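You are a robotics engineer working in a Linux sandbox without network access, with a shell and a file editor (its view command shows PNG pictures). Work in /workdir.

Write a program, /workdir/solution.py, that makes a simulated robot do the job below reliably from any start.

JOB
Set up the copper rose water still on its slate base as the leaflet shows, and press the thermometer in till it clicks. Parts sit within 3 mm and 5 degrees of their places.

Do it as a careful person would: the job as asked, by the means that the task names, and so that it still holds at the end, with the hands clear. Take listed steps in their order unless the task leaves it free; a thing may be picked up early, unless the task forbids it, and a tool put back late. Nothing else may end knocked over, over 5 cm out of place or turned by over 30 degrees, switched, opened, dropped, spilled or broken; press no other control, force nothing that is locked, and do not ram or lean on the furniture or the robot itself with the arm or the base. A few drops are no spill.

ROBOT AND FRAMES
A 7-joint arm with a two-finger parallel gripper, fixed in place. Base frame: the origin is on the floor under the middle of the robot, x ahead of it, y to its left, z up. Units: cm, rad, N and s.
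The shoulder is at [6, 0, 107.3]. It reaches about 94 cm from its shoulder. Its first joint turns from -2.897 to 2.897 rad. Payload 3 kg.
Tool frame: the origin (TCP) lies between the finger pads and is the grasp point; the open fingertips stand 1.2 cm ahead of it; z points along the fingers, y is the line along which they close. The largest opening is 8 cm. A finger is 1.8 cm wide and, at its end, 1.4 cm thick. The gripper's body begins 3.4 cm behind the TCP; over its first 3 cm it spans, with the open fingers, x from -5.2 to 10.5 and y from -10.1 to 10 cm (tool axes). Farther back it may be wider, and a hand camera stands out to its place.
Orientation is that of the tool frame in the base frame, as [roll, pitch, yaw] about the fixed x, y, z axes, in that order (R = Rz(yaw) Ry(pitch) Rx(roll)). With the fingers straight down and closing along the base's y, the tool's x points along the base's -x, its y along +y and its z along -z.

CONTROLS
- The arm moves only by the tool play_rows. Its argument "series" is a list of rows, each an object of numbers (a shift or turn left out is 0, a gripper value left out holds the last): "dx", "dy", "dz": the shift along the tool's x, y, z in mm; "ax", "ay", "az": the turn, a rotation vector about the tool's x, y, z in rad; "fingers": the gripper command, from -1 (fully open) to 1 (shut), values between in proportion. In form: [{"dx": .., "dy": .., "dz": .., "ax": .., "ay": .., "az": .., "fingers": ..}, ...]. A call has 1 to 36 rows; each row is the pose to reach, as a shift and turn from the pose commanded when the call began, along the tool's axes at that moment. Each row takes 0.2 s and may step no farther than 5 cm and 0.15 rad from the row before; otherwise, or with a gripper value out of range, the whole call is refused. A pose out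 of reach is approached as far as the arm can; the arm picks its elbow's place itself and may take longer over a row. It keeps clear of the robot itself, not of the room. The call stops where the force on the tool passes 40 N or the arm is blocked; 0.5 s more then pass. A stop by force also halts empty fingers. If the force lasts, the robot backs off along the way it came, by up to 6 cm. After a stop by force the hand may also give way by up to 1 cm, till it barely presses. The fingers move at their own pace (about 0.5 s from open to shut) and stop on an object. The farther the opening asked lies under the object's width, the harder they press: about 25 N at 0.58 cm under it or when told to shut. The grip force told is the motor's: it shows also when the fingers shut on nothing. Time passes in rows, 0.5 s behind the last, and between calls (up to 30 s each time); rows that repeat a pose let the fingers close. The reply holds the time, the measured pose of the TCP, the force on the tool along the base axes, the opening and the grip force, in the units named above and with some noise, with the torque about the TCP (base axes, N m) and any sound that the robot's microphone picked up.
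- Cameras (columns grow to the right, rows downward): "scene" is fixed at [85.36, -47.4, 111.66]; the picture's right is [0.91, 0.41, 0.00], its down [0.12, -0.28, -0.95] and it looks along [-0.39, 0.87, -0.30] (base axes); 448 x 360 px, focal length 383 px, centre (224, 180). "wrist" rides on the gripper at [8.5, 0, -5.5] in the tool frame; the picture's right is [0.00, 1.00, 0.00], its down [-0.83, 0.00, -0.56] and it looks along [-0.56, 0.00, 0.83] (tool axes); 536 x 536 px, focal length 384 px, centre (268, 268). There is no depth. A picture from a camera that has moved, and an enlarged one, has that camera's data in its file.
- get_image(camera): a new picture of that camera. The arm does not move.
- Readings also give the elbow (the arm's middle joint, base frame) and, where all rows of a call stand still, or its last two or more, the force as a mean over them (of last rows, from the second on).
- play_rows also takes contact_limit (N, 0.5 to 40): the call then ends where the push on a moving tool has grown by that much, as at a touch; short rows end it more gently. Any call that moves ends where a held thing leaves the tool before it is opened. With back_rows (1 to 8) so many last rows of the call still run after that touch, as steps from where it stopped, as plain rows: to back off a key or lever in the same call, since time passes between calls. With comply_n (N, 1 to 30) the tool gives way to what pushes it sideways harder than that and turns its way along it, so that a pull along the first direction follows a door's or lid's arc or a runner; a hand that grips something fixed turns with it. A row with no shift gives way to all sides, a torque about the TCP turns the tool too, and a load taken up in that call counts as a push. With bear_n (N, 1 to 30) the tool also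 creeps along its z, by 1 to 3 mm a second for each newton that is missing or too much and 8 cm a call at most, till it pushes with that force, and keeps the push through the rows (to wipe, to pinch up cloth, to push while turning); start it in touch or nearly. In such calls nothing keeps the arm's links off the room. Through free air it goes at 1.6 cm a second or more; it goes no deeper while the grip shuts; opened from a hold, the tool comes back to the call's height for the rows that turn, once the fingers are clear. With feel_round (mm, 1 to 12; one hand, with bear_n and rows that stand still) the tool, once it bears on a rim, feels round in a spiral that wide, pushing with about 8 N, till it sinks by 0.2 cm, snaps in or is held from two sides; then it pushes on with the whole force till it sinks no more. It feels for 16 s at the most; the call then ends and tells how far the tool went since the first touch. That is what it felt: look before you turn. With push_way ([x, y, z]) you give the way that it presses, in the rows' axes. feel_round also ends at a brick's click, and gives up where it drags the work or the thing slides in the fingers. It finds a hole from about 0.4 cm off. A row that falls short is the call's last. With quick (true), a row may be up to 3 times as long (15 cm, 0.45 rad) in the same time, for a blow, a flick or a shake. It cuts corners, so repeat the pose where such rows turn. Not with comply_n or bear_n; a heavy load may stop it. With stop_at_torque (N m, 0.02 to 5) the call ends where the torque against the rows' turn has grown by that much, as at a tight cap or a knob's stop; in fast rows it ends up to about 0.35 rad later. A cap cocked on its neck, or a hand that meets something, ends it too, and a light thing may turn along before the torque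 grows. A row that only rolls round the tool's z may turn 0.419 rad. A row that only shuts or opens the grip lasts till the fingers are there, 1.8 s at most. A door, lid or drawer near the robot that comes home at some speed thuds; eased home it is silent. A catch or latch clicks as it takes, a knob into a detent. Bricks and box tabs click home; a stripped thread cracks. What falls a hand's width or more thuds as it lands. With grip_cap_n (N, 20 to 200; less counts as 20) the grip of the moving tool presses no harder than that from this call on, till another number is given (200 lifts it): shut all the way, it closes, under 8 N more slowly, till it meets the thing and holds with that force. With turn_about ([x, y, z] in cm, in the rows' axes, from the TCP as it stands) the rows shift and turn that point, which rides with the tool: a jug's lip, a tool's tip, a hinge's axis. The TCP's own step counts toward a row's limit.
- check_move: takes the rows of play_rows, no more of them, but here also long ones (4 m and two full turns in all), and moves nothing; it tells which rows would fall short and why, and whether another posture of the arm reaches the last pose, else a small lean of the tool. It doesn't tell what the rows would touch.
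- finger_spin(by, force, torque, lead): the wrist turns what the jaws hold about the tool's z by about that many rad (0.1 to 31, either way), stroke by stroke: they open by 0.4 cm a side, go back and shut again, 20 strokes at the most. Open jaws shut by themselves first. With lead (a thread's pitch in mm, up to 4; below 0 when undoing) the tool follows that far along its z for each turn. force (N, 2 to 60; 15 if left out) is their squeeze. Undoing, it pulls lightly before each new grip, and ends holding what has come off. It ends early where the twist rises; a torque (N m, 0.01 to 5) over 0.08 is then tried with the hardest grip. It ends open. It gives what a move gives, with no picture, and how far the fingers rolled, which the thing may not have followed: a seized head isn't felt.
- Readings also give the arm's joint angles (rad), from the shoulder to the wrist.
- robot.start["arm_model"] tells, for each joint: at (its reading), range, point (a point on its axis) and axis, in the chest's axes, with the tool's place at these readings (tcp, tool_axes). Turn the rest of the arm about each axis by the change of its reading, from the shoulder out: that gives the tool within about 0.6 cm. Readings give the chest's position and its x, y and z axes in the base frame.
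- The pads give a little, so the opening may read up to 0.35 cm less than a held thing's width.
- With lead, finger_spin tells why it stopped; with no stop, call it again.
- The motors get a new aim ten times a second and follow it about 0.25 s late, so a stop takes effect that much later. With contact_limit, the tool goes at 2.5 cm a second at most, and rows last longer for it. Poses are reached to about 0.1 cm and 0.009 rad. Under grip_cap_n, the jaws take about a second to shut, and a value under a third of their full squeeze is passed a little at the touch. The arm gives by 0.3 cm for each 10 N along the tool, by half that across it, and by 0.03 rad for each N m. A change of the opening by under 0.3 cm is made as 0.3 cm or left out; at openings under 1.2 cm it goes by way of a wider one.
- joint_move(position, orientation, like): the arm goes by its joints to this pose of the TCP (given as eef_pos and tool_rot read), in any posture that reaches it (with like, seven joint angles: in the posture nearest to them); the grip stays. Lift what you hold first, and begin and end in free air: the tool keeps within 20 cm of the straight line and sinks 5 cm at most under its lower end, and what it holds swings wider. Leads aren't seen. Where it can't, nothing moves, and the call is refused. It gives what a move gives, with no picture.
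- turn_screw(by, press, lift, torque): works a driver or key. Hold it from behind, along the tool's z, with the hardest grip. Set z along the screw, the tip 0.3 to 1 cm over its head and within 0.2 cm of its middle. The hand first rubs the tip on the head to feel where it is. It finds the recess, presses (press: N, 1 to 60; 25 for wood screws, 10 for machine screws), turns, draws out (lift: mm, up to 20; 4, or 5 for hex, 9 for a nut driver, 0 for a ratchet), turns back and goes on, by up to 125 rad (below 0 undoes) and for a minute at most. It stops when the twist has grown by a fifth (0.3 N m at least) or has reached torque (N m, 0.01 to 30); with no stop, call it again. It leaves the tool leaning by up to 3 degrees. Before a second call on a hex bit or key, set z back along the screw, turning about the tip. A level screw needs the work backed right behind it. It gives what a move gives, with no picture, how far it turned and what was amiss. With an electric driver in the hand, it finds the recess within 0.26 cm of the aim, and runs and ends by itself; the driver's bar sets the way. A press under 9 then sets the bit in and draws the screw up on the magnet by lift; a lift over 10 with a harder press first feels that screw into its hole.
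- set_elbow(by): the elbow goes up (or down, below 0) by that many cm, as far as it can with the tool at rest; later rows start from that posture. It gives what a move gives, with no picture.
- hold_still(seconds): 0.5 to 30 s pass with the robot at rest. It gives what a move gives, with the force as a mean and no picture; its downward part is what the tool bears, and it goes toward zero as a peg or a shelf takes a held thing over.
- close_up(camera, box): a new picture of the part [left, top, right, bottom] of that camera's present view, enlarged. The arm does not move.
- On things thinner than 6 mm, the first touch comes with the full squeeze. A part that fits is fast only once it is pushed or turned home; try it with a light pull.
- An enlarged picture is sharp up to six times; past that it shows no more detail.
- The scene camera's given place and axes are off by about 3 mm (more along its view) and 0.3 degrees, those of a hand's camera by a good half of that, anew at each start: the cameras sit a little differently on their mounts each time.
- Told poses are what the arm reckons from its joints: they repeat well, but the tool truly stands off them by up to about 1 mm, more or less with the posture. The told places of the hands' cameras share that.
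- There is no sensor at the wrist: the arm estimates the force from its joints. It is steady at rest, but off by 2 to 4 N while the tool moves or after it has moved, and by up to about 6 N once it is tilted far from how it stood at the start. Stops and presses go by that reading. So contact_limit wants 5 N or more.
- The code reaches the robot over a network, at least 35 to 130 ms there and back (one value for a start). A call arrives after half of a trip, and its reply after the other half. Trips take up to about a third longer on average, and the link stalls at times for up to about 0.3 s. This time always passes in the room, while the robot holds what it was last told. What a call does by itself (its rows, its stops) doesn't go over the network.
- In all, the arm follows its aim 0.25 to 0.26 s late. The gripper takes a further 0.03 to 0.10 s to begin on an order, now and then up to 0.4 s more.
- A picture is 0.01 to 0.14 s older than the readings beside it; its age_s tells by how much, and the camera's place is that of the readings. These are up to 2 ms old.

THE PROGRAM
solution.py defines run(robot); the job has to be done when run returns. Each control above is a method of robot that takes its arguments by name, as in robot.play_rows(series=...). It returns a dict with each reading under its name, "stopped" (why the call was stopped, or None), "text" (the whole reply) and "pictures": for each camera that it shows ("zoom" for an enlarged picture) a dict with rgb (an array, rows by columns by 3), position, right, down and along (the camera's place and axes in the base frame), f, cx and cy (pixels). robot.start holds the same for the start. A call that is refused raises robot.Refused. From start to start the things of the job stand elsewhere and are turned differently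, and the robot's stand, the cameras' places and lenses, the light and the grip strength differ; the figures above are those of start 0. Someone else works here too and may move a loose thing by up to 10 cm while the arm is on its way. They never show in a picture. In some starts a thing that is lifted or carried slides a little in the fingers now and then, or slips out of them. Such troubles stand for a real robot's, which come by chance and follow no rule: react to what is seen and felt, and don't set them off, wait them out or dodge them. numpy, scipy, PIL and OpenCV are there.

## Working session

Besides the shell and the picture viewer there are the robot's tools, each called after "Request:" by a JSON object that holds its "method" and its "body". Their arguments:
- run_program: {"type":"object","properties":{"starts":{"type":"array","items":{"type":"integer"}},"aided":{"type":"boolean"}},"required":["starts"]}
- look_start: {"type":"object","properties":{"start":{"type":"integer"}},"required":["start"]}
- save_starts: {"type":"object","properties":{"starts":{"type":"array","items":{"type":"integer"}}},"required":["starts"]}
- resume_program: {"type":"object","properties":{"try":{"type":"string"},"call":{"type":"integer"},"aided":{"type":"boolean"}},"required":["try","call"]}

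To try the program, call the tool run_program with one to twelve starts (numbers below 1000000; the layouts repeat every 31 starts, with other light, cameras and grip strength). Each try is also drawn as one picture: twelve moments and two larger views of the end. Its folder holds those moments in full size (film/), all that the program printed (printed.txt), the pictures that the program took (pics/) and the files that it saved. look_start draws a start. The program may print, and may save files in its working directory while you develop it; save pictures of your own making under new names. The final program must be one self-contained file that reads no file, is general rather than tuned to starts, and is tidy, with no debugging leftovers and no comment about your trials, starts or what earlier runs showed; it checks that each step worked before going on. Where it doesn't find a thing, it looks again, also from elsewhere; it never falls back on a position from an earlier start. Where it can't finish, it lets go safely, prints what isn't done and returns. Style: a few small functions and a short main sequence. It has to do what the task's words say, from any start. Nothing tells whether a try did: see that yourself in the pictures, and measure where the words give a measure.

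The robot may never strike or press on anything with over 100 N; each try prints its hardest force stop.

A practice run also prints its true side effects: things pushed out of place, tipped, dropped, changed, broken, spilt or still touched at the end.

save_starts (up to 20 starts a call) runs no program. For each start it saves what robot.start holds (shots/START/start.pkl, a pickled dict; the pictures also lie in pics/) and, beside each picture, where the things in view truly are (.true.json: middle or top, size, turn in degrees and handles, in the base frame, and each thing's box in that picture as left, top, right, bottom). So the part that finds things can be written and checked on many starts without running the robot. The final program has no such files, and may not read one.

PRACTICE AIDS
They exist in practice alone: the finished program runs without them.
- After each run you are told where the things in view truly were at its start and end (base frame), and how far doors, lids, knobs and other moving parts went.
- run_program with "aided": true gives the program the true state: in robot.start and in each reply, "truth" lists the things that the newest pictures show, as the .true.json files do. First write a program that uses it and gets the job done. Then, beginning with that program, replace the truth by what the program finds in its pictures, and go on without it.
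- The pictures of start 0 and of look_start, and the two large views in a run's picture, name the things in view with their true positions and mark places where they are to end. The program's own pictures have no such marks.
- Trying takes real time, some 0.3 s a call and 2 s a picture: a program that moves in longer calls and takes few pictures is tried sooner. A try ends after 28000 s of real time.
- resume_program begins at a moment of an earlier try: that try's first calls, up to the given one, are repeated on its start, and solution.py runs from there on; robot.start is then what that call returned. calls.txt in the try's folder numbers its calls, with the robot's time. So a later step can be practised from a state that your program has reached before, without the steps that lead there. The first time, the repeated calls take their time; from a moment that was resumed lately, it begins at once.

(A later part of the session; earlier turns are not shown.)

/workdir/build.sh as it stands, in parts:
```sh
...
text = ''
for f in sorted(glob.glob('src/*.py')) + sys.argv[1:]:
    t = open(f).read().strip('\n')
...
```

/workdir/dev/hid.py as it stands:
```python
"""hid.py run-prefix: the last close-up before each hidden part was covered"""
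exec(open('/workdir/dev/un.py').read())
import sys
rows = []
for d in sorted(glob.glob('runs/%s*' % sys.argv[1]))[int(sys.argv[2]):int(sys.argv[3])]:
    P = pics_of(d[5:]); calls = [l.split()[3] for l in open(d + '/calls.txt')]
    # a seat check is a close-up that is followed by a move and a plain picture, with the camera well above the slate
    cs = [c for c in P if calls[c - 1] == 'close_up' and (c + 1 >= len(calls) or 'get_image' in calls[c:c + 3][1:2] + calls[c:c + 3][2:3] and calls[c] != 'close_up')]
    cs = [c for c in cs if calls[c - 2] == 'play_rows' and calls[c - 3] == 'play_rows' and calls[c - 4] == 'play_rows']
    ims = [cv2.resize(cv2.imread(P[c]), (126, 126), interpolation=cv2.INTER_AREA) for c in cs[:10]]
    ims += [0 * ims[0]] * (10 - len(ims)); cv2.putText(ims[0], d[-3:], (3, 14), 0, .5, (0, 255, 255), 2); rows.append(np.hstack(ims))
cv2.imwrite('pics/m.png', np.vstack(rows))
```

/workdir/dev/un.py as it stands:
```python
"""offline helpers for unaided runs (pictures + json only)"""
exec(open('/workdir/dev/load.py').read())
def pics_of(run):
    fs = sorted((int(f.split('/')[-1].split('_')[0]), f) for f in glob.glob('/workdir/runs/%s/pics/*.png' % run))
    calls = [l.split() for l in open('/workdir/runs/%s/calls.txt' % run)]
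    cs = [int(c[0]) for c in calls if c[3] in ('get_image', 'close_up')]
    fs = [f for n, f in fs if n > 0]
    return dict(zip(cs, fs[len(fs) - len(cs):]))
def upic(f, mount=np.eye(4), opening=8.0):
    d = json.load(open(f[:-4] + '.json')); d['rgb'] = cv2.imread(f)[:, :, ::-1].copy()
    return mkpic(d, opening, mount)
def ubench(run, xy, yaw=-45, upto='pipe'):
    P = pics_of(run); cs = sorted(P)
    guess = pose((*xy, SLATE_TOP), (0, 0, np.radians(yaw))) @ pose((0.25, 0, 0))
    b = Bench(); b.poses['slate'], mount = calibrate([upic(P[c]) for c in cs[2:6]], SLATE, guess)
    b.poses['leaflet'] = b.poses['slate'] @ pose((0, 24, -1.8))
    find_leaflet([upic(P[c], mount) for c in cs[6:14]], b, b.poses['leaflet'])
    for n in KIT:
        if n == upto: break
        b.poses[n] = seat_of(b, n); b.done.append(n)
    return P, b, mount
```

```bash
cd /workdir && cat src/50_find.py
```

```text
# --------------------------------------------------------------------------------- finding things

SURE, LIKELY, POSSIBLE, PRESENT = 0.44, 0.33, 0.24, 0.2       # scores of a fit
ENOUGH = {"pipe": 0.2, "wick": 0.3}       # the parts with few clear edges score less
EASIEST_FIRST = ("pipe", "ring", "boiler", "lid", "helmet", "pot", "column", "tripod", "bottle", "funnel", "coil",
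                 "burner", "basket", "sieve", "thermometer", "wick")


def tiles(centre, radius):
    """Points 10 cm apart that cover the table's top up to radius from centre."""
    line = np.arange(-np.ceil(radius / 10 - 0.5), radius / 10 + 0.5) * 10
    return grid(centre[0] + line, centre[1] + line, [TABLE])


def play(name, frame, shift):
    """The six nudges that are open to a part that rests at frame."""
    if lean_of(frame) > 0.3:
        return np.array([shift, shift, shift, 0.2 * shift, 0.2 * shift, 0.2 * shift * (name in TURNS)])
    return np.array([shift, shift, 0.05, 0.015, 0.015, 0.15 * shift * (name in TURNS)])


def find_slate(hand, bench):
    """Looks round for the slate, then from four sides at it, which also calibrates the camera."""
    start = bearing(hand.tool[:3, 3])
    for side in start + np.array([0, 0.7, -0.7, 1.3, -1.3, 0.35, -0.35, 1.0, -1.0]):
        spot = apply(pose(SHOULDER * [1, 1, 0], (0, 0, np.clip(side, -2.2, 2.2))), (56, 0, TABLE))
        frames = [pose((x, y, SLATE_TOP)) for x, y, _ in tiles(spot, 25)]
        rings, score = search([look_at(hand, bench, spot, 44)], [lathe(body.profile) for body in SLATE[:2]], frames, level(5))
        if score > 0.5:
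            turns = [rings @ pose(turn=(0, 0, angle)) @ pose((TOWER, 0, 0)) for angle in np.arange(0, 2 * np.pi, 0.02)]
            slate, score = search([look_at(hand, bench, rings[:3, 3], 42)], SLATE[2:], turns, level(0.2))
            if score > 0.4:
                break
    else:
        raise Trouble("the slate is nowhere to be seen")
    bench.poses["slate"] = pose((*slate[:2, 3], SLATE_TOP), (0, 0, yaw_of(slate)))
    bench.poses["leaflet"] = bench.poses["slate"] @ pose((0, 12, -1.8))
    pictures = [look_at(hand, bench, slate[:3, 3], 33, roll, 0) for roll in (-1.5, 3.1, 1.5, 0)]
    bench.poses["slate"], hand.mount = calibrate(pictures, SLATE, bench.poses["slate"])


def free_room(bench, but):
    """A function that tells how far points are, seen from above, from the table's edge and the known things."""
    taken = cKDTree(np.vstack([apply(place, SKINS[name][::3])[:, :2] for name, place in bench.poses.items() if name != but]))

    def room(points, most=1.0):
        x, y, _ = apply(inv(bench.poses["slate"]), points).T
        return np.min([65 - np.abs(x), y + 25.5, 38 - y, taken.query(points[:, :2], distance_upper_bound=most)[0].clip(0, most)], 0)
    return room


def find_upright(pictures, bench, name):
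    """The best fit of a part that stands on the table or waits in its holder."""
    shape, slate, room, found = SHAPES[name], bench.poses["slate"], free_room(bench, name), []
    frames = [pose(spot) for spot in tiles(slate[:3, 3], 65)]
    if name == "tripod":
        ring, score = search(pictures, shape[:1], frames, level(5), room=room)
        found.append(search(pictures, shape, [ring @ pose(turn=(0, 0, a)) for a in np.arange(0, 2.1, 0.07) if score], level(0.4)))
    elif name != "pipe":
        found.append(search(pictures, shape, frames, level(5), room=room))
    if name in HOLDERS:
        found.append(search(pictures, shape, [slate @ pose(HOLDERS[name])], level(0.3)))
    return best_of(found)


def pipe_poses(points, random):
    """Poses of the pipe that have two of the points on its bar and a third on a leg."""
    a, b, c = random.normal(random.choice(points, (3, 30000)), 0.05)
    x = unit(b - a)
    bend = a + x * np.sum((c - a) * x, 1, keepdims=True)
    z = unit(bend - c)
    return np.insert(np.dstack([x, np.cross(z, x), z, bend - TOWER * x - PIPE_BAR * z]), 3, [0, 0, 0, 1], 1)


def find_pipe(pictures, others, spot):
    """The best fit of the pipe near spot, however it lies: it runs along as much thin copper as can be."""
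    maps, random = [picture.thin_copper() for picture in pictures], np.random.default_rng(0)

    def copper(points):
        return np.array([sample(image, picture.pixels(points)) for picture, image in zip(pictures, maps)])

    def likeliest(frames):
        lines = PIPE_LINE @ frames[:, :3, :3].transpose(0, 2, 1) + frames[:, None, :3, 3]
        lengths = np.linalg.norm([np.gradient(picture.pixels(lines), axis=1) for picture in pictures], axis=3)
        return frames[np.sum(copper(lines) * np.minimum(lengths, 7) * (lines[..., 2] > TABLE), (0, 2)).argmax()]

    points = spot + random.uniform([-15, -15, 0.3], [15, 15, 11], (700, 700, 3))
    best = likeliest(pipe_poses(points.reshape(-1, 3)[np.argsort(-copper(points).sum(0).ravel())[:500]], random))
    for width in (0.4, 0.25, 0.15, 0.1, 0.05):
        best = likeliest(np.array([nudged(best, step) for step in random.normal(0, width, (1500, 6)) * [1, 1, 1, .2, .1, .1]]))
    frame, score = best_of(fit(pictures, SHAPES["pipe"], frame, [.15, .3, .15, .06, .02, .02], others)
                           for frame in (best, best @ pose(turn=np.pi * UP)))
    return frame, 1.5 * score       # it has few clear edges


def find_tumbled(pictures, bench, name, spot):
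    """The best fit of a part near spot: standing or lying there, or else leaning on something."""
    shape, others = SHAPES[name], bench.near(pose(spot), name)
    if name == "pipe":
        return find_pipe(pictures, others, spot)
    size = np.linalg.norm(SKINS[name] - middle_of(shape), axis=1).max()
    step = 0.45 / size

    def best(tilts, shifts):
        frames = []
        for tilt in tilts:
            count = 2 * np.pi / step * (1 if name in TURNS else abs(np.sin(tilt[1])))
            frames += turned(resting(name, pose(turn=tilt), spot), int(count) + 1, spot)
        frame, score = search(pictures, shape, frames, shifts, [.3, .3, .3, .1, .1, .1 * (name in TURNS)], None, others, 2)
        if score > PRESENT / 2:
            frame, score = best_of([(frame, score), fit(pictures, shape, frame, play(name, frame, 0.4), others)])
            score *= min(2.5 * share_shown(pictures, shape, frame, others), 1)
        if score and apply(frame, SKINS[name])[:, 2].min() < TABLE - 0.45:
            score = 0
        return frame, score - 0.04 * np.any(tilts) - 0.04 * shifts[:, 2].any()

    found = best_of(best([tilt], level(np.clip(size, 3, 5))) for tilt in rests(name))
    if found[1] < LIKELY and bench.gauge(name, table=-np.inf)(np.r_[spot, 0][None])[0] < 5:
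        leans = np.arange(0, np.pi / 2 if name == "ring" else np.pi, step)
        tilts = rests(name) if name in TURNS else grid([0], leans, [0])
        found = best_of([found, best(tilts, level(3, np.arange(0, 3.1, 0.6)))])
    return found


def strays(pictures, bench):
    """Spots on the table where the pictures show sharp detail that is no known thing: the plainest first."""
    slate, xs, ys = bench.poses["slate"], np.arange(-63.5, 63.5, 0.25), np.arange(-23.3, 42, 0.25)
    spots, sums = apply(slate, grid(xs, ys, [TABLE - SLATE_TOP])), np.zeros((len(ys), len(xs), 2))
    known = np.vstack([apply(place, SKINS[name]) for name, place in bench.poses.items()])
    known = known[np.any(np.abs(apply(inv(slate), known) + UP) > [13.8, 6.1, 1.05], 1)]       # all but the slate's top
    for picture in pictures:
        free = picture.clear_of(known, 1.7 * picture.focal / (picture.camera[2, 3] - TABLE))
        smooth = cv2.GaussianBlur(picture.rgb, (0, 0), 1.5)
        sharp = np.linalg.norm(picture.rgb - smooth, axis=2) > 2.1 + 0.017 * smooth.mean(2)
        seen = (in_view(picture, spots) & in_view(picture, spots + 2 * UP)).reshape(len(ys), -1, 1)
        sums += seen * sample(np.dstack([sharp * free, free]), picture.pixels(spots).reshape(len(ys), -1, 2))
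    sharp, free = cv2.GaussianBlur(sums, (0, 0), 5).reshape(-1, 2).T
    merit, found = sharp / (free + 0.5), []
    while len(found) < 4 and merit.max() > 0.08:
        found.append(spots[merit.argmax()])
        merit[np.linalg.norm(spots - found[-1], axis=1) < 4] = 0
    return found


def close_looks(hand, bench, spot):
    """Pictures of a spot from three sides and from above, without the edges of the things that are known."""
    pictures = [look_at(hand, bench, spot + 2 * UP, 28, *view) for view in ((-1.1, 0), (0.1, -0.45), (0.1, 0), (1.3, 0))]
    for picture in pictures:
        for shape, frame in bench.near(pose(spot), None) + [(SLATE, bench.poses["slate"])]:
            picture.forget(apply(frame, outline(picture, shape, frame, bench.near(frame, None))[0]))
    return pictures


def hunt(hand, bench, names, spots):
    """Looks closely at one spot after the other, until these parts are found."""
    fits = []
    for spot in spots:
        if wanted := [name for name in names if name not in bench.poses]:
            pictures = close_looks(hand, bench, spot)
            name, frame, score = max(((name, *find_tumbled(pictures, bench, name, spot)) for name in wanted), key=lambda found: found[2])
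            fits.append((name, frame, score))
            if score > SURE:
                bench.poses[name] = frame
    for name, frame, score in sorted(fits, key=lambda found: -found[2]):
        if score > POSSIBLE:
            bench.poses.setdefault(name, frame)


def find_leaflet(pictures, bench, guess):
    turns = [guess @ pose(turn=(0, 0, angle)) for angle in np.arange(-0.4, 0.41, 0.025)]
    bench.poses["leaflet"], _ = search(pictures, LEAFLET, turns, level(14))


def survey(hand, bench):
    """Looks over the whole table for the leaflet and for every part whose place is not known."""
    slate = bench.poses["slate"]
    for xs, ys, distance in (((-39, -13, 13, 39), (-14, 12), 40), ((-46, -23, 0, 23, 46), (-18, 1, 20), 33)):
        if bench.missing():
            spots = [(x, y, 0) for k, y in enumerate(ys) for x in xs[::(-1) ** k]]
            pictures = [look_at(hand, bench, spot, distance) for spot in apply(slate, spots)]
            find_leaflet(pictures, bench, slate @ pose((0, 24, -1.8)))
            for needed in (SURE, LIKELY):
                for name in sorted(bench.missing(), key=EASIEST_FIRST.index):
                    frame, score = find_upright(pictures, bench, name)
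                    if score > min(needed, ENOUGH.get(name, 1)):
                        bench.poses[name] = frame
            hunt(hand, bench, bench.missing(), strays(pictures, bench))


def find_again(hand, bench, name):
    """Looks for a part round about where it was last, in its holder, on its seat, and then over the whole table."""
    if name in bench.poses:
        last = apply(bench.poses.pop(name), middle_of(SHAPES[name]))
        below = np.r_[last[:2], TABLE]
        pictures = [look_at(hand, bench, below, 38, roll) for roll in (-0.7, 0.7)]
        spots = [below, *strays(pictures, bench)]
        if name in HOLDERS:
            spots.append(apply(bench.poses["slate"], HOLDERS[name]))
        if KIT[name].on in ("slate", *bench.done):
            spots.append(seat_of(bench, name)[:3, 3])
        spots.sort(key=lambda spot: np.linalg.norm(spot - last))
        upright, score = find_upright(pictures, bench, name)
        hunt(hand, bench, [name], [upright[:3, 3], *spots] if score > LIKELY else spots)
    if name not in bench.poses:
        survey(hand, bench)
    if name not in bench.poses:
        raise Trouble("it is nowhere to be seen")


def gone(picture, bench, name):
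    """Whether the picture shows a part's place without the part."""
    shape, frame = SHAPES[name], bench.poses[name]
    others = bench.near(frame, name)
    shown = share_shown([picture], shape, frame, others) > 0.7
    return shown and refine([picture], shape, frame, play(name, frame, 0.2), others)[1] < PRESENT


def look_over(hand, bench, name):
    """Makes sure that a part and the loose parts round it are where they are thought to be."""
    if name not in bench.poses:
        find_again(hand, bench, name)
    spot = apply(bench.poses[name], middle_of(SHAPES[name]))
    picture = look_at(hand, bench, spot, 34)
    for other in [other for other in bench.loose(spot, 22) if gone(picture, bench, other)]:
        find_again(hand, bench, other)


def review(hand, bench):
    """Takes the uppermost parts of the still off the list of those done, if they have been knocked away."""
    for left in (True, False):
        for name in [name for name in reversed(bench.done) if (name in LEFT) == left]:
            if not gone(look_at(hand, bench, apply(bench.poses[name], middle_of(SHAPES[name])), 30), bench, name):
                break
            bench.done.remove(name)
```

```bash
cd /workdir && python3 - <<'P'
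import re
p='src/11_shapes.py'; t=open(p).read()
print(repr(t[:200])); 
import glob
for f in glob.glob('src/*.py'):
    t=open(f).read()
    n=re.sub(r'([^\n])\n\n(def |class )', r'\1\n\n\n\2', t)
    if n!=t: print('fixed', f); open(f,'w').write(n)
P
./build.sh && python3 -m pyflakes solution.py 2>&1 | head; grep -n -i "truth\|open(\|pickle\|debug\|start [0-9]" solution.py; cp solution.py /tmp/final_057.py; rm -rf /tmp/src_057; cp -r src /tmp/src_057; awk 'length>140' solution.py | wc -l
```

```text
'SHAPES = {\n    "burner": [lathe([0, 0, 2.3, 0, 2.35, .08, 2.35, 2.25, 2.05, 2.56, .89, 2.56, .89, 3.16, .64, 3.16, .54, 3.05, .54, 2.56, 0, 2.56])],\n    "wick": [lathe([0, 0, .44, 0, .44, .57, 1.02, .'
built 1439
python3.13: No module named pyflakes
0
```

Request:
{"method": "run_program", "body": {"starts": [264,265,266,267,268,269,270,271,272,273,274,275]}}

```text
start 264: the program ran to its end; ended at 747 s after 376 calls; force stops 0; side effects: none; picture: runs/057_start264/film.png
truly, at the start (base frame, cm): spirit burner middle [32.1, 27.4, 75.6], turned 105.0 degrees; wick holder middle [35.3, -6.5, 77.7], turned -90.0 degrees; stove ring middle [48.0, 17.1, 77.3], turned 169.0 degrees; copper boiler middle [60.6, 14.2, 77.8], turned -89.0 degrees; sieve plate middle [29.9, 0.7, 74.9], turned 112.0 degrees; copper column middle [67.0, 29.0, 77.1], turned -160.0 degrees; petal basket middle [33.8, 16.1, 76.8], turned -177.0 degrees; copper helmet middle [43.0, 29.1, 77.1], turned -30.0 degrees; rose water bottle middle [63.6, -27.3, 77.4], turned -7.0 degrees; steel funnel middle [37.4, 2.6, 76.0], turned 94.0 degrees; tripod middle [77.6, -40.9, 80.2], turned -136.0 degrees; cooler pot middle [46.5, -33.0, 77.9], turned -84.0 degrees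; cooling coil middle [41.7, -42.6, 79.7], turned -31.0 degrees; cooler lid middle [29.7, -41.7, 75.1], turned 44.0 degrees; swan neck pipe middle [41.3, -11.0, 78.5], turned -90.0 degrees; dial thermometer middle [40.1, -24.8, 75.3], turned 10.0 degrees
truly, at the end (base frame, cm): stove ring middle [51.9, -3.5, 79.1], turned 140.0 degrees; copper boiler middle [51.9, -3.5, 85.4], turned -104.0 degrees; copper column middle [51.9, -3.5, 91.3], turned 140.0 degrees; copper helmet middle [52.0, -3.5, 96.5], turned -76.0 degrees; rose water bottle middle [51.8, -19.0, 79.2], turned 39.0 degrees; steel funnel middle [51.8, -19.0, 83.1], turned 65.0 degrees; tripod middle [52.3, -19.0, 82.0], turned -90.0 degrees; cooler pot middle [51.9, -19.1, 91.1], turned -159.0 degrees; cooling coil middle [51.9, -19.1, 91.9], turned -1.0 degrees; cooler lid middle [51.9, -19.1, 95.5], turned 88.0 degrees; swan neck pipe middle [51.9, -11.3, 100.2], turned -90.0 degrees; dial thermometer middle [51.9, -11.3, 104.4], turned 25.0 degrees; slate base middle [51.8, -11.0, 75.5], turned -90.0 degrees
petal basket: it slipped out of the fingers
petal basket: it is not where it was

start 265: the program ran to its end; ended at 630 s after 327 calls; force stops 0; side effects: none; picture: runs/057_start265/film.png
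truly, at the start (base frame, cm): spirit burner middle [18.7, 72.0, 75.6], turned 98.0 degrees; wick holder middle [26.0, 38.0, 77.7], turned -45.0 degrees; stove ring middle [20.3, 59.6, 77.3], turned -45.0 degrees; copper boiler middle [33.4, 70.6, 77.8], turned 20.0 degrees; sieve plate middle [9.3, 52.6, 74.9], turned -56.0 degrees; copper column middle [26.5, 82.2, 77.1], turned 49.0 degrees; petal basket middle [4.8, 69.6, 76.8], turned -121.0 degrees; copper helmet middle [13.2, 81.8, 77.1], turned -1.0 degrees; rose water bottle middle [43.5, 28.2, 77.4], turned 60.0 degrees; steel funnel middle [20.3, 35.1, 76.0], turned -66.0 degrees; tripod middle [71.7, 31.8, 80.2], turned 153.0 degrees; cooler pot middle [59.2, 35.3, 77.9], turned -41.0 degrees; cooling coil middle [34.8, 23.5, 79.7], turned 150.0 degrees; cooler lid middle [61.8, 21.9, 75.1], turned 128.0 degrees; swan neck pipe middle [33.4, 39.1, 78.5], turned -45.0 degrees; dial thermometer middle [45.5, 9.5, 75.3], turned 43.0 degrees
truly, at the end (base frame, cm): stove ring middle [35.6, 51.8, 79.1], turned -60.0 degrees; copper boiler middle [35.6, 51.8, 85.4], turned 19.0 degrees; copper column middle [35.6, 51.7, 91.3], turned -102.0 degrees; copper helmet middle [35.6, 51.8, 96.5], turned -137.0 degrees; steel funnel middle [46.6, 40.8, 83.1], turned -67.0 degrees; tripod middle [46.7, 40.4, 82.0], turned -165.0 degrees; cooler pot middle [46.6, 40.9, 91.1], turned -87.0 degrees; cooling coil middle [46.6, 41.0, 91.9], turned 164.0 degrees; cooler lid middle [46.6, 41.0, 95.5], turned 160.0 degrees; swan neck pipe middle [41.1, 46.4, 100.2], turned -45.0 degrees; dial thermometer middle [41.1, 46.4, 104.4], turned 88.0 degrees; slate base middle [40.9, 46.5, 75.5], turned -45.0 degrees

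start 266: the program ran to its end; ended at 778 s after 392 calls; force stops 0; side effects: none; picture: runs/057_start266/film.png
truly, at the start (base frame, cm): spirit burner middle [34.3, 42.0, 75.6], turned 138.0 degrees; wick holder middle [40.3, 8.5, 77.7], turned -90.0 degrees; stove ring middle [58.5, 27.5, 77.3], turned -85.0 degrees; copper boiler middle [73.1, 27.9, 77.8], turned -65.0 degrees; sieve plate middle [74.1, 5.5, 74.9], turned 114.0 degrees; copper column middle [64.3, 43.6, 77.1], turned -15.0 degrees; petal basket middle [43.8, 21.6, 76.8], turned -49.0 degrees; copper helmet middle [51.1, 41.6, 77.1], turned -168.0 degrees; rose water bottle middle [64.4, -30.3, 77.4], turned 46.0 degrees; steel funnel middle [45.6, -10.5, 76.0], turned -22.0 degrees; tripod middle [51.4, -38.1, 80.2], turned -28.0 degrees; cooler pot middle [72.0, -6.9, 77.9], turned 18.0 degrees; cooling coil middle [38.9, -30.9, 79.7], turned 151.0 degrees; cooler lid middle [58.7, -21.3, 75.1], turned 1.0 degrees; swan neck pipe middle [46.3, 4.0, 78.5], turned -90.0 degrees; dial thermometer middle [46.5, -27.9, 75.3], turned -180.0 degrees
truly, at the end (base frame, cm): stove ring middle [56.8, 11.5, 79.1], turned -99.0 degrees; copper boiler middle [56.8, 11.5, 85.4], turned -82.0 degrees; copper column middle [56.8, 11.5, 91.3], turned -34.0 degrees; copper helmet middle [56.8, 11.5, 96.5], turned 162.0 degrees; rose water bottle middle [56.8, -4.0, 79.2], turned 107.0 degrees; steel funnel middle [56.8, -4.0, 83.1], turned 3.0 degrees; tripod middle [56.6, -3.6, 82.0], turned 30.0 degrees; cooler pot middle [56.8, -4.0, 91.1], turned 91.0 degrees; cooling coil middle [56.8, -3.9, 91.9], turned -162.0 degrees; cooler lid middle [56.8, -4.0, 95.5], turned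 77.0 degrees; swan neck pipe middle [56.8, 3.8, 100.2], turned -90.0 degrees; dial thermometer middle [56.8, 3.8, 104.4], turned -133.0 degrees; slate base middle [56.8, 4.0, 75.5], turned -90.0 degrees
boiler: the fingers met something
column: it slipped out of the fingers
funnel: it slipped out of the fingers

start 267: the program ran to its end; ended at 922 s after 471 calls; force stops 0; side effects: none; picture: runs/057_start267/film.png
truly, at the start (base frame, cm): spirit burner middle [7.3, 53.6, 75.6], turned -42.0 degrees; wick holder middle [29.5, 34.5, 77.7], turned -45.0 degrees; stove ring middle [22.4, 55.2, 77.3], turned 158.0 degrees; copper boiler middle [38.4, 69.8, 77.8], turned 147.0 degrees; sieve plate middle [21.6, 39.8, 74.9], turned -105.0 degrees; copper column middle [31.7, 61.0, 77.1], turned 56.0 degrees; petal basket middle [24.6, 71.8, 76.8], turned -40.0 degrees; copper helmet middle [29.1, 81.3, 77.1], turned -65.0 degrees; rose water bottle middle [60.5, 18.1, 77.4], turned 49.0 degrees; steel funnel middle [59.4, 28.9, 76.0], turned -139.0 degrees; tripod middle [67.1, 39.7, 80.2], turned -150.0 degrees; cooler pot middle [47.5, 18.1, 77.9], turned -86.0 degrees; cooling coil middle [56.4, 3.6, 79.7], turned -130.0 degrees; cooler lid middle [69.8, 25.9, 75.1], turned -47.0 degrees; swan neck pipe middle [37.0, 35.6, 78.5], turned -45.0 degrees; dial thermometer middle [36.1, 22.4, 75.3], turned -33.0 degrees
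truly, at the end (base frame, cm): stove ring middle [39.1, 48.3, 79.1], turned 144.0 degrees; copper boiler middle [39.2, 48.4, 85.4], turned 146.0 degrees; copper column middle [39.1, 48.4, 91.3], turned 41.0 degrees; copper helmet middle [39.1, 48.4, 96.5], turned 144.0 degrees; rose water bottle middle [50.0, 37.4, 79.2], turned 114.0 degrees; steel funnel middle [50.0, 37.4, 83.1], turned -138.0 degrees; tripod middle [50.2, 37.0, 82.0], turned -165.0 degrees; cooler pot middle [50.1, 37.5, 91.1], turned -41.0 degrees; cooler lid middle [50.2, 37.6, 95.5], turned -50.0 degrees; swan neck pipe middle [44.6, 42.9, 100.2], turned -44.0 degrees; dial thermometer middle [44.6, 43.0, 104.4], turned -170.0 degrees; slate base middle [44.4, 43.0, 75.5], turned -45.0 degrees
cooling coil: it slipped out of the fingers
cooling coil: it slipped out of the fingers
thermometer: it is not where it was

start 268: the program ran to its end; ended at 682 s after 346 calls; force stops 0; side effects: none; picture: runs/057_start268/film.png
truly, at the start (base frame, cm): spirit burner middle [28.3, 53.9, 75.6], turned -175.0 degrees; wick holder middle [33.1, 31.0, 77.7], turned -45.0 degrees; stove ring middle [13.6, 66.6, 77.3], turned 61.0 degrees; copper boiler middle [33.2, 63.2, 77.8], turned -42.0 degrees; sieve plate middle [23.3, 35.5, 74.9], turned 129.0 degrees; copper column middle [23.0, 77.6, 77.1], turned 63.0 degrees; petal basket middle [18.5, 43.3, 76.8], turned 81.0 degrees; copper helmet middle [38.4, 81.8, 77.1], turned -152.0 degrees; rose water bottle middle [71.4, 12.2, 77.4], turned -139.0 degrees; steel funnel middle [28.5, 40.8, 76.0], turned -27.0 degrees; tripod middle [59.3, 2.6, 80.2], turned -47.0 degrees; cooler pot middle [59.4, 19.7, 77.9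], turned -36.0 degrees; cooling coil middle [51.1, 12.8, 79.7], turned 76.0 degrees; cooler lid middle [76.1, 20.5, 75.1], turned 160.0 degrees; swan neck pipe middle [40.5, 32.0, 78.5], turned -45.0 degrees; dial thermometer middle [77.9, 8.3, 75.3], turned -21.0 degrees
truly, at the end (base frame, cm): stove ring middle [42.6, 44.8, 79.1], turned 31.0 degrees; copper boiler middle [42.7, 44.8, 85.4], turned -56.0 degrees; copper column middle [42.7, 44.7, 91.3], turned 32.0 degrees; copper helmet middle [42.6, 44.7, 96.5], turned -106.0 degrees; rose water bottle middle [53.6, 33.9, 79.2], turned -48.0 degrees; steel funnel middle [53.7, 33.8, 83.1], turned 88.0 degrees; tripod middle [53.2, 33.9, 82.0], turned 75.0 degrees; cooler pot middle [53.7, 33.9, 91.1], turned -51.0 degrees; cooling coil middle [53.7, 33.9, 91.9], turned 89.0 degrees; cooler lid middle [53.7, 33.9, 95.5], turned 173.0 degrees; swan neck pipe middle [48.2, 39.3, 100.2], turned -44.0 degrees; dial thermometer middle [48.2, 39.3, 104.4], turned 24.0 degrees; slate base middle [47.9, 39.5, 75.5], turned -45.0 degrees

start 269: the program ran to its end; ended at 628 s after 323 calls; force stops 0; side effects: none; picture: runs/057_start269/film.png
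truly, at the start (base frame, cm): spirit burner middle [13.0, 49.8, 75.6], turned 59.0 degrees; wick holder middle [26.0, 38.0, 77.7], turned -45.0 degrees; stove ring middle [20.7, 57.3, 77.3], turned -37.0 degrees; copper boiler middle [26.6, 85.1, 77.8], turned 114.0 degrees; sieve plate middle [19.7, 42.4, 74.9], turned -70.0 degrees; copper column middle [15.6, 68.6, 77.1], turned -5.0 degrees; petal basket middle [8.4, 60.5, 76.8], turned -119.0 degrees; copper helmet middle [1.3, 72.7, 77.1], turned -172.0 degrees; rose water bottle middle [39.8, 24.3, 77.4], turned -158.0 degrees; steel funnel middle [56.5, 50.0, 76.0], turned 119.0 degrees; tripod middle [66.2, 35.9, 80.2], turned -128.0 degrees; cooler pot middle [50.9, 22.0, 77.9], turned 30.0 degrees; cooling coil middle [34.9, 29.2, 80.3], turned -45.0 degrees; cooler lid middle [59.4, 8.7, 75.1], turned -123.0 degrees; swan neck pipe middle [33.4, 39.1, 78.5], turned -45.0 degrees; dial thermometer middle [44.5, 10.0, 75.3], turned 108.0 degrees
truly, at the end (base frame, cm): stove ring middle [35.5, 51.8, 79.1], turned -54.0 degrees; copper boiler middle [35.5, 51.9, 85.4], turned -50.0 degrees; copper column middle [35.6, 51.9, 91.3], turned -19.0 degrees; copper helmet middle [35.7, 51.9, 96.5], turned 160.0 degrees; rose water bottle middle [46.6, 40.9, 79.2], turned -68.0 degrees; steel funnel middle [46.5, 40.9, 83.1], turned 134.0 degrees; tripod middle [46.9, 41.2, 82.0], turned -45.0 degrees; cooler pot middle [46.6, 40.9, 91.1], turned 74.0 degrees; cooling coil middle [46.6, 41.0, 91.9], turned -46.0 degrees; cooler lid middle [46.6, 41.0, 95.5], turned -91.0 degrees; swan neck pipe middle [41.1, 46.4, 100.2], turned -45.0 degrees; dial thermometer middle [41.1, 46.4, 104.4], turned 153.0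 degrees; slate base middle [40.9, 46.5, 75.5], turned -45.0 degrees

start 270: the program ran to its end; ended at 652 s after 340 calls; force stops 0; side effects: none; picture: runs/057_start270/film.png
truly, at the start (base frame, cm): spirit burner middle [6.9, 57.2, 75.6], turned 79.0 degrees; wick holder middle [22.5, 41.6, 77.7], turned -45.0 degrees; stove ring middle [18.1, 66.1, 77.3], turned -149.0 degrees; copper boiler middle [29.3, 77.1, 77.8], turned -41.0 degrees; sieve plate middle [38.1, 70.9, 74.9], turned -81.0 degrees; copper column middle [16.2, 79.1, 77.1], turned -144.0 degrees; petal basket middle [-0.8, 62.9, 76.8], turned 61.0 degrees; copper helmet middle [3.8, 76.5, 77.1], turned -90.0 degrees; rose water bottle middle [49.3, 29.7, 77.4], turned 31.0 degrees; steel funnel middle [15.5, 45.2, 76.0], turned 156.0 degrees; tripod middle [74.7, 42.9, 80.2], turned 42.0 degrees; cooler pot middle [57.2, 51.2, 77.9], turned -81.0 degrees; cooling coil middle [48.9, 61.8, 79.7], turned 71.0 degrees; cooler lid middle [57.3, 24.9, 75.1], turned -132.0 degrees; swan neck pipe middle [29.9, 42.7, 78.5], turned -45.0 degrees; dial thermometer middle [59.0, 15.1, 75.3], turned -104.0 degrees
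truly, at the end (base frame, cm): stove ring middle [32.0, 55.4, 79.1], turned -165.0 degrees; copper boiler middle [32.0, 55.4, 85.4], turned -131.0 degrees; copper column middle [32.0, 55.4, 91.3], turned 112.0 degrees; copper helmet middle [32.0, 55.4, 96.5], turned -125.0 degrees; rose water bottle middle [42.9, 44.4, 79.2], turned 75.0 degrees; steel funnel middle [43.0, 44.3, 83.1], turned -174.0 degrees; tripod middle [42.5, 44.5, 82.0], turned 75.0 degrees; cooler pot middle [42.9, 44.4, 91.1], turned -5.0 degrees; cooling coil middle [43.0, 44.5, 91.9], turned 54.0 degrees; cooler lid middle [42.9, 44.4, 95.5], turned -101.0 degrees; swan neck pipe middle [37.5, 49.9, 100.2], turned -45.0 degrees; dial thermometer middle [37.5, 49.9, 104.4], turned -60.0 degrees; slate base middle [37.3, 50.1, 75.5], turned -45.0 degrees
spirit burner: it is not where it was

start 271: the program ran to its end; ended at 636 s after 325 calls; force stops 0; side effects: none; picture: runs/057_start271/film.png
truly, at the start (base frame, cm): spirit burner middle [5.1, 47.6, 75.6], turned 30.0 degrees; wick holder middle [29.6, 27.4, 77.7], turned -45.0 degrees; stove ring middle [24.3, 49.7, 77.3], turned 128.0 degrees; copper boiler middle [46.6, 54.2, 77.8], turned -137.0 degrees; sieve plate middle [23.8, 29.5, 74.9], turned 137.0 degrees; copper column middle [23.3, 71.9, 77.1], turned -166.0 degrees; petal basket middle [30.2, 57.3, 76.8], turned 126.0 degrees; copper helmet middle [12.5, 56.8, 77.1], turned 8.0 degrees; rose water bottle middle [45.7, 4.1, 77.4], turned -34.0 degrees; steel funnel middle [52.6, 43.7, 76.0], turned -81.0 degrees; tripod middle [71.0, 22.1, 80.2], turned 135.0 degrees; cooler pot middle [60.3, 15.0, 77.9], turned 51.0 degrees; cooling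 coil middle [17.9, 36.3, 79.7], turned -172.0 degrees; cooler lid middle [67.3, -0.6, 75.1], turned 102.0 degrees; swan neck pipe middle [37.0, 28.5, 78.5], turned -45.0 degrees; dial thermometer middle [44.0, 15.7, 75.3], turned 158.0 degrees
truly, at the end (base frame, cm): stove ring middle [39.1, 41.3, 79.1], turned 127.0 degrees; copper boiler middle [39.2, 41.3, 85.4], turned -137.0 degrees; copper column middle [39.2, 41.3, 91.3], turned 177.0 degrees; copper helmet middle [39.3, 41.3, 96.5], turned -21.0 degrees; rose water bottle middle [50.1, 30.3, 79.2], turned 24.0 degrees; steel funnel middle [50.1, 30.3, 83.1], turned -97.0 degrees; tripod middle [50.2, 29.8, 82.0], turned -165.0 degrees; cooler pot middle [50.1, 30.3, 91.1], turned 123.0 degrees; cooling coil middle [50.2, 30.2, 91.9], turned 158.0 degrees; cooler lid middle [50.2, 30.2, 95.5], turned 133.0 degrees; swan neck pipe middle [44.7, 35.7, 100.2], turned -45.0 degrees; dial thermometer middle [44.7, 35.7, 104.4], turned 124.0 degrees; slate base middle [44.4, 35.9, 75.5], turned -45.0 degrees

start 272: the program ran to its end; ended at 662 s after 326 calls; force stops 0; side effects: none; picture: runs/057_start272/film.png
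truly, at the start (base frame, cm): spirit burner middle [9.0, 47.4, 75.6], turned -60.0 degrees; wick holder middle [26.0, 38.1, 77.7], turned -45.0 degrees; stove ring middle [21.2, 59.3, 77.3], turned -52.0 degrees; copper boiler middle [31.7, 69.3, 77.8], turned 110.0 degrees; sieve plate middle [42.7, 62.6, 74.9], turned 145.0 degrees; copper column middle [9.3, 79.9, 77.1], turned -23.0 degrees; petal basket middle [1.2, 55.2, 76.8], turned -130.0 degrees; copper helmet middle [6.9, 65.5, 77.1], turned 118.0 degrees; rose water bottle middle [54.8, 26.2, 77.4], turned -7.0 degrees; steel funnel middle [15.5, 42.5, 76.0], turned 151.0 degrees; tripod middle [63.7, 17.9, 80.2], turned -45.0 degrees; cooler pot middle [61.2, 33.9, 77.9], turned 48.0 degrees; cooling coil middle [45.6, 23.0, 79.7], turned -168.0 degrees; cooler lid middle [77.7, 29.6, 75.1], turned -51.0 degrees; swan neck pipe middle [33.4, 39.1, 78.5], turned -45.0 degrees; dial thermometer middle [48.4, 6.1, 75.3], turned 0.0 degrees
truly, at the end (base frame, cm): stove ring middle [35.6, 51.8, 79.1], turned -68.0 degrees; copper boiler middle [35.6, 51.9, 85.4], turned 109.0 degrees; copper column middle [35.6, 51.8, 91.3], turned -141.0 degrees; copper helmet middle [35.6, 51.9, 96.5], turned 99.0 degrees; rose water bottle middle [46.6, 40.9, 79.2], turned 99.0 degrees; steel funnel middle [46.6, 40.9, 83.1], turned 150.0 degrees; tripod middle [46.8, 41.2, 82.0], turned -45.0 degrees; cooler pot middle [46.6, 40.9, 91.1], turned 18.0 degrees; cooling coil middle [46.6, 40.9, 91.9], turned -154.0 degrees; cooler lid middle [46.6, 41.0, 95.5], turned -17.0 degrees; swan neck pipe middle [41.0, 46.3, 100.2], turned -45.0 degrees; dial thermometer middle [41.0, 46.3, 104.4], turned 46.0 degrees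; slate base middle [40.9, 46.5, 75.5], turned -45.0 degrees

start 273: the program ran to its end; ended at 793 s after 385 calls; force stops 0; side effects: none; picture: runs/057_start273/film.png
truly, at the start (base frame, cm): spirit burner middle [43.5, 17.1, 75.6], turned -158.0 degrees; wick holder middle [45.3, 8.5, 77.7], turned -90.0 degrees; stove ring middle [52.5, 29.3, 77.3], turned 140.0 degrees; copper boiler middle [70.5, 26.5, 77.8], turned -78.0 degrees; sieve plate middle [40.9, 2.0, 74.9], turned -75.0 degrees; copper column middle [67.8, 40.0, 77.1], turned 68.0 degrees; petal basket middle [88.7, 29.9, 76.8], turned 6.0 degrees; copper helmet middle [51.3, 45.7, 77.1], turned 46.0 degrees; rose water bottle middle [43.8, -33.7, 77.4], turned 9.0 degrees; steel funnel middle [54.1, -15.2, 76.0], turned -149.0 degrees; tripod middle [71.3, -20.7, 80.2], turned -85.0 degrees; cooler pot middle [76.2, -32.3, 77.9], turned -9.0 degrees; cooling coil middle [45.1, -8.8, 79.7], turned 169.0 degrees; cooler lid middle [55.7, -28.1, 75.1], turned 103.0 degrees; swan neck pipe middle [51.3, 4.0, 78.5], turned -90.0 degrees; dial thermometer middle [47.0, -21.1, 75.3], turned 87.0 degrees
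truly, at the end (base frame, cm): stove ring middle [61.8, 11.5, 79.1], turned 124.0 degrees; copper boiler middle [61.7, 11.5, 85.4], turned -93.0 degrees; copper column middle [61.7, 11.5, 91.3], turned 82.0 degrees; copper helmet middle [61.8, 11.5, 96.5], turned 6.0 degrees; rose water bottle middle [61.8, -3.9, 79.2], turned 84.0 degrees; steel funnel middle [61.8, -4.0, 83.1], turned -120.0 degrees; tripod middle [62.2, -4.0, 82.0], turned -90.0 degrees; cooler pot middle [61.8, -4.0, 91.1], turned 34.0 degrees; cooling coil middle [61.9, -4.0, 91.9], turned -176.0 degrees; cooler lid middle [61.9, -4.0, 95.5], turned 129.0 degrees; swan neck pipe middle [61.8, 3.7, 100.2], turned -90.0 degrees; dial thermometer middle [61.8, 3.7, 104.4], turned 163.0 degrees; slate base middle [61.8, 4.0, 75.5], turned -90.0 degrees
column: it slipped out of the fingers

start 274: the program ran to its end; ended at 989 s after 486 calls; force stops 0; side effects: none; picture: runs/057_start274/film.png
truly, at the start (base frame, cm): spirit burner middle [50.2, 47.9, 75.6], turned 55.0 degrees; wick holder middle [29.5, 27.4, 77.7], turned -45.0 degrees; stove ring middle [25.6, 48.6, 77.3], turned -57.0 degrees; copper boiler middle [34.1, 60.2, 77.8], turned 171.0 degrees; sieve plate middle [9.4, 47.4, 74.9], turned -141.0 degrees; copper column middle [18.6, 69.2, 77.1], turned 157.0 degrees; petal basket middle [-0.2, 56.5, 76.8], turned 2.0 degrees; copper helmet middle [17.6, 56.5, 77.1], turned -55.0 degrees; rose water bottle middle [48.8, 6.2, 77.4], turned -115.0 degrees; steel funnel middle [25.7, 24.1, 76.0], turned -34.0 degrees; tripod middle [64.1, 25.3, 80.2], turned 125.0 degrees; cooler pot middle [54.3, 15.8, 77.9], turned -38.0 degrees; cooling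 coil middle [41.8, 7.0, 76.4], turned 25.0 degrees; cooler lid middle [74.8, 1.8, 75.1], turned -164.0 degrees; swan neck pipe middle [37.0, 28.5, 78.5], turned -45.0 degrees; dial thermometer middle [58.6, -1.0, 75.3], turned -19.0 degrees
truly, at the end (base frame, cm): stove ring middle [39.0, 41.1, 79.1], turned -70.0 degrees; copper boiler middle [39.1, 41.2, 85.4], turned 156.0 degrees; copper column middle [39.1, 41.2, 91.3], turned 127.0 degrees; copper helmet middle [39.1, 41.2, 96.5], turned -87.0 degrees; rose water bottle middle [50.1, 30.4, 79.2], turned -129.0 degrees; steel funnel middle [50.1, 30.3, 83.1], turned -20.0 degrees; tripod middle [50.2, 29.8, 82.0], turned -165.0 degrees; cooler pot middle [50.1, 30.3, 91.1], turned -22.0 degrees; cooling coil middle [50.1, 30.3, 91.9], turned 158.0 degrees; cooler lid middle [50.2, 30.4, 95.5], turned -133.0 degrees; swan neck pipe middle [44.6, 35.7, 100.2], turned -45.0 degrees; dial thermometer middle [44.6, 35.7, 104.4], turned 46.0 degrees; slate base middle [44.4, 35.9, 75.5], turned -45.0 degrees
sieve plate: it slipped out of the fingers
helmet: it slipped out of the fingers
helmet: it slipped out of the fingers

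start 275: the program ran to its end; ended at 659 s after 334 calls; force stops 0; side effects: none; picture: runs/057_start275/film.png
truly, at the start (base frame, cm): spirit burner middle [19.6, 28.7, 75.6], turned -102.0 degrees; wick holder middle [22.5, 34.5, 77.7], turned -45.0 degrees; stove ring middle [15.4, 57.2, 77.3], turned -43.0 degrees; copper boiler middle [25.4, 64.7, 77.8], turned -45.0 degrees; sieve plate middle [16.5, 44.8, 74.9], turned 144.0 degrees; copper column middle [23.4, 81.9, 77.1], turned -94.0 degrees; petal basket middle [9.1, 49.0, 76.8], turned 180.0 degrees; copper helmet middle [6.9, 63.6, 77.1], turned 143.0 degrees; rose water bottle middle [42.3, 16.1, 77.4], turned 16.0 degrees; steel funnel middle [32.2, 16.5, 76.0], turned -75.0 degrees; tripod middle [68.3, 26.1, 80.2], turned 13.0 degrees; cooler pot middle [53.2, 5.1, 77.9], turned 154.0 degrees; cooling coil middle [28.1, 24.3, 79.7], turned -78.0 degrees; cooler lid middle [60.2, 15.4, 75.1], turned 161.0 degrees; swan neck pipe middle [29.9, 35.6, 78.5], turned -45.0 degrees; dial thermometer middle [53.8, 24.8, 75.3], turned 115.0 degrees
truly, at the end (base frame, cm): stove ring middle [32.0, 48.3, 79.1], turned -58.0 degrees; copper boiler middle [32.0, 48.4, 85.4], turned -60.0 degrees; copper column middle [32.0, 48.3, 91.3], turned 130.0 degrees; copper helmet middle [32.0, 48.3, 96.5], turned 111.0 degrees; rose water bottle middle [43.0, 37.3, 79.2], turned 62.0 degrees; steel funnel middle [42.9, 37.4, 83.1], turned -59.0 degrees; tripod middle [42.6, 37.5, 82.0], turned 75.0 degrees; cooler pot middle [43.0, 37.5, 91.1], turned -144.0 degrees; cooling coil middle [43.1, 37.5, 91.9], turned -77.0 degrees; cooler lid middle [43.1, 37.5, 95.5], turned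 -166.0 degrees; swan neck pipe middle [37.5, 42.9, 100.2], turned -44.0 degrees; dial thermometer middle [37.5, 42.9, 104.4], turned -154.0 degrees; slate base middle [37.3, 43.0, 75.5], turned -45.0 degrees
```

```bash
cd /workdir && cmp solution.py /tmp/final_057.py && echo same && python3 dev/hid.py 057 0 12 && ls runs/057_start267 && for d in runs/057_*; do echo $d $(cat $d/printed.txt | tr '\n' ';'); done
```

```text
same
calls.txt
film
film.png
pics
printed.txt
solution.py
runs/057_start264 petal basket: it slipped out of the fingers;petal basket: it is not where it was;
runs/057_start265
runs/057_start266 boiler: the fingers met something;column: it slipped out of the fingers;funnel: it slipped out of the fingers;
runs/057_start267 cooling coil: it slipped out of the fingers;cooling coil: it slipped out of the fingers;thermometer: it is not where it was;
runs/057_start268
runs/057_start269
runs/057_start270 spirit burner: it is not where it was;
runs/057_start271
runs/057_start272
runs/057_start273 column: it slipped out of the fingers;
runs/057_start274 sieve plate: it slipped out of the fingers;helmet: it slipped out of the fingers;helmet: it slipped out of the fingers;
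runs/057_start275
```

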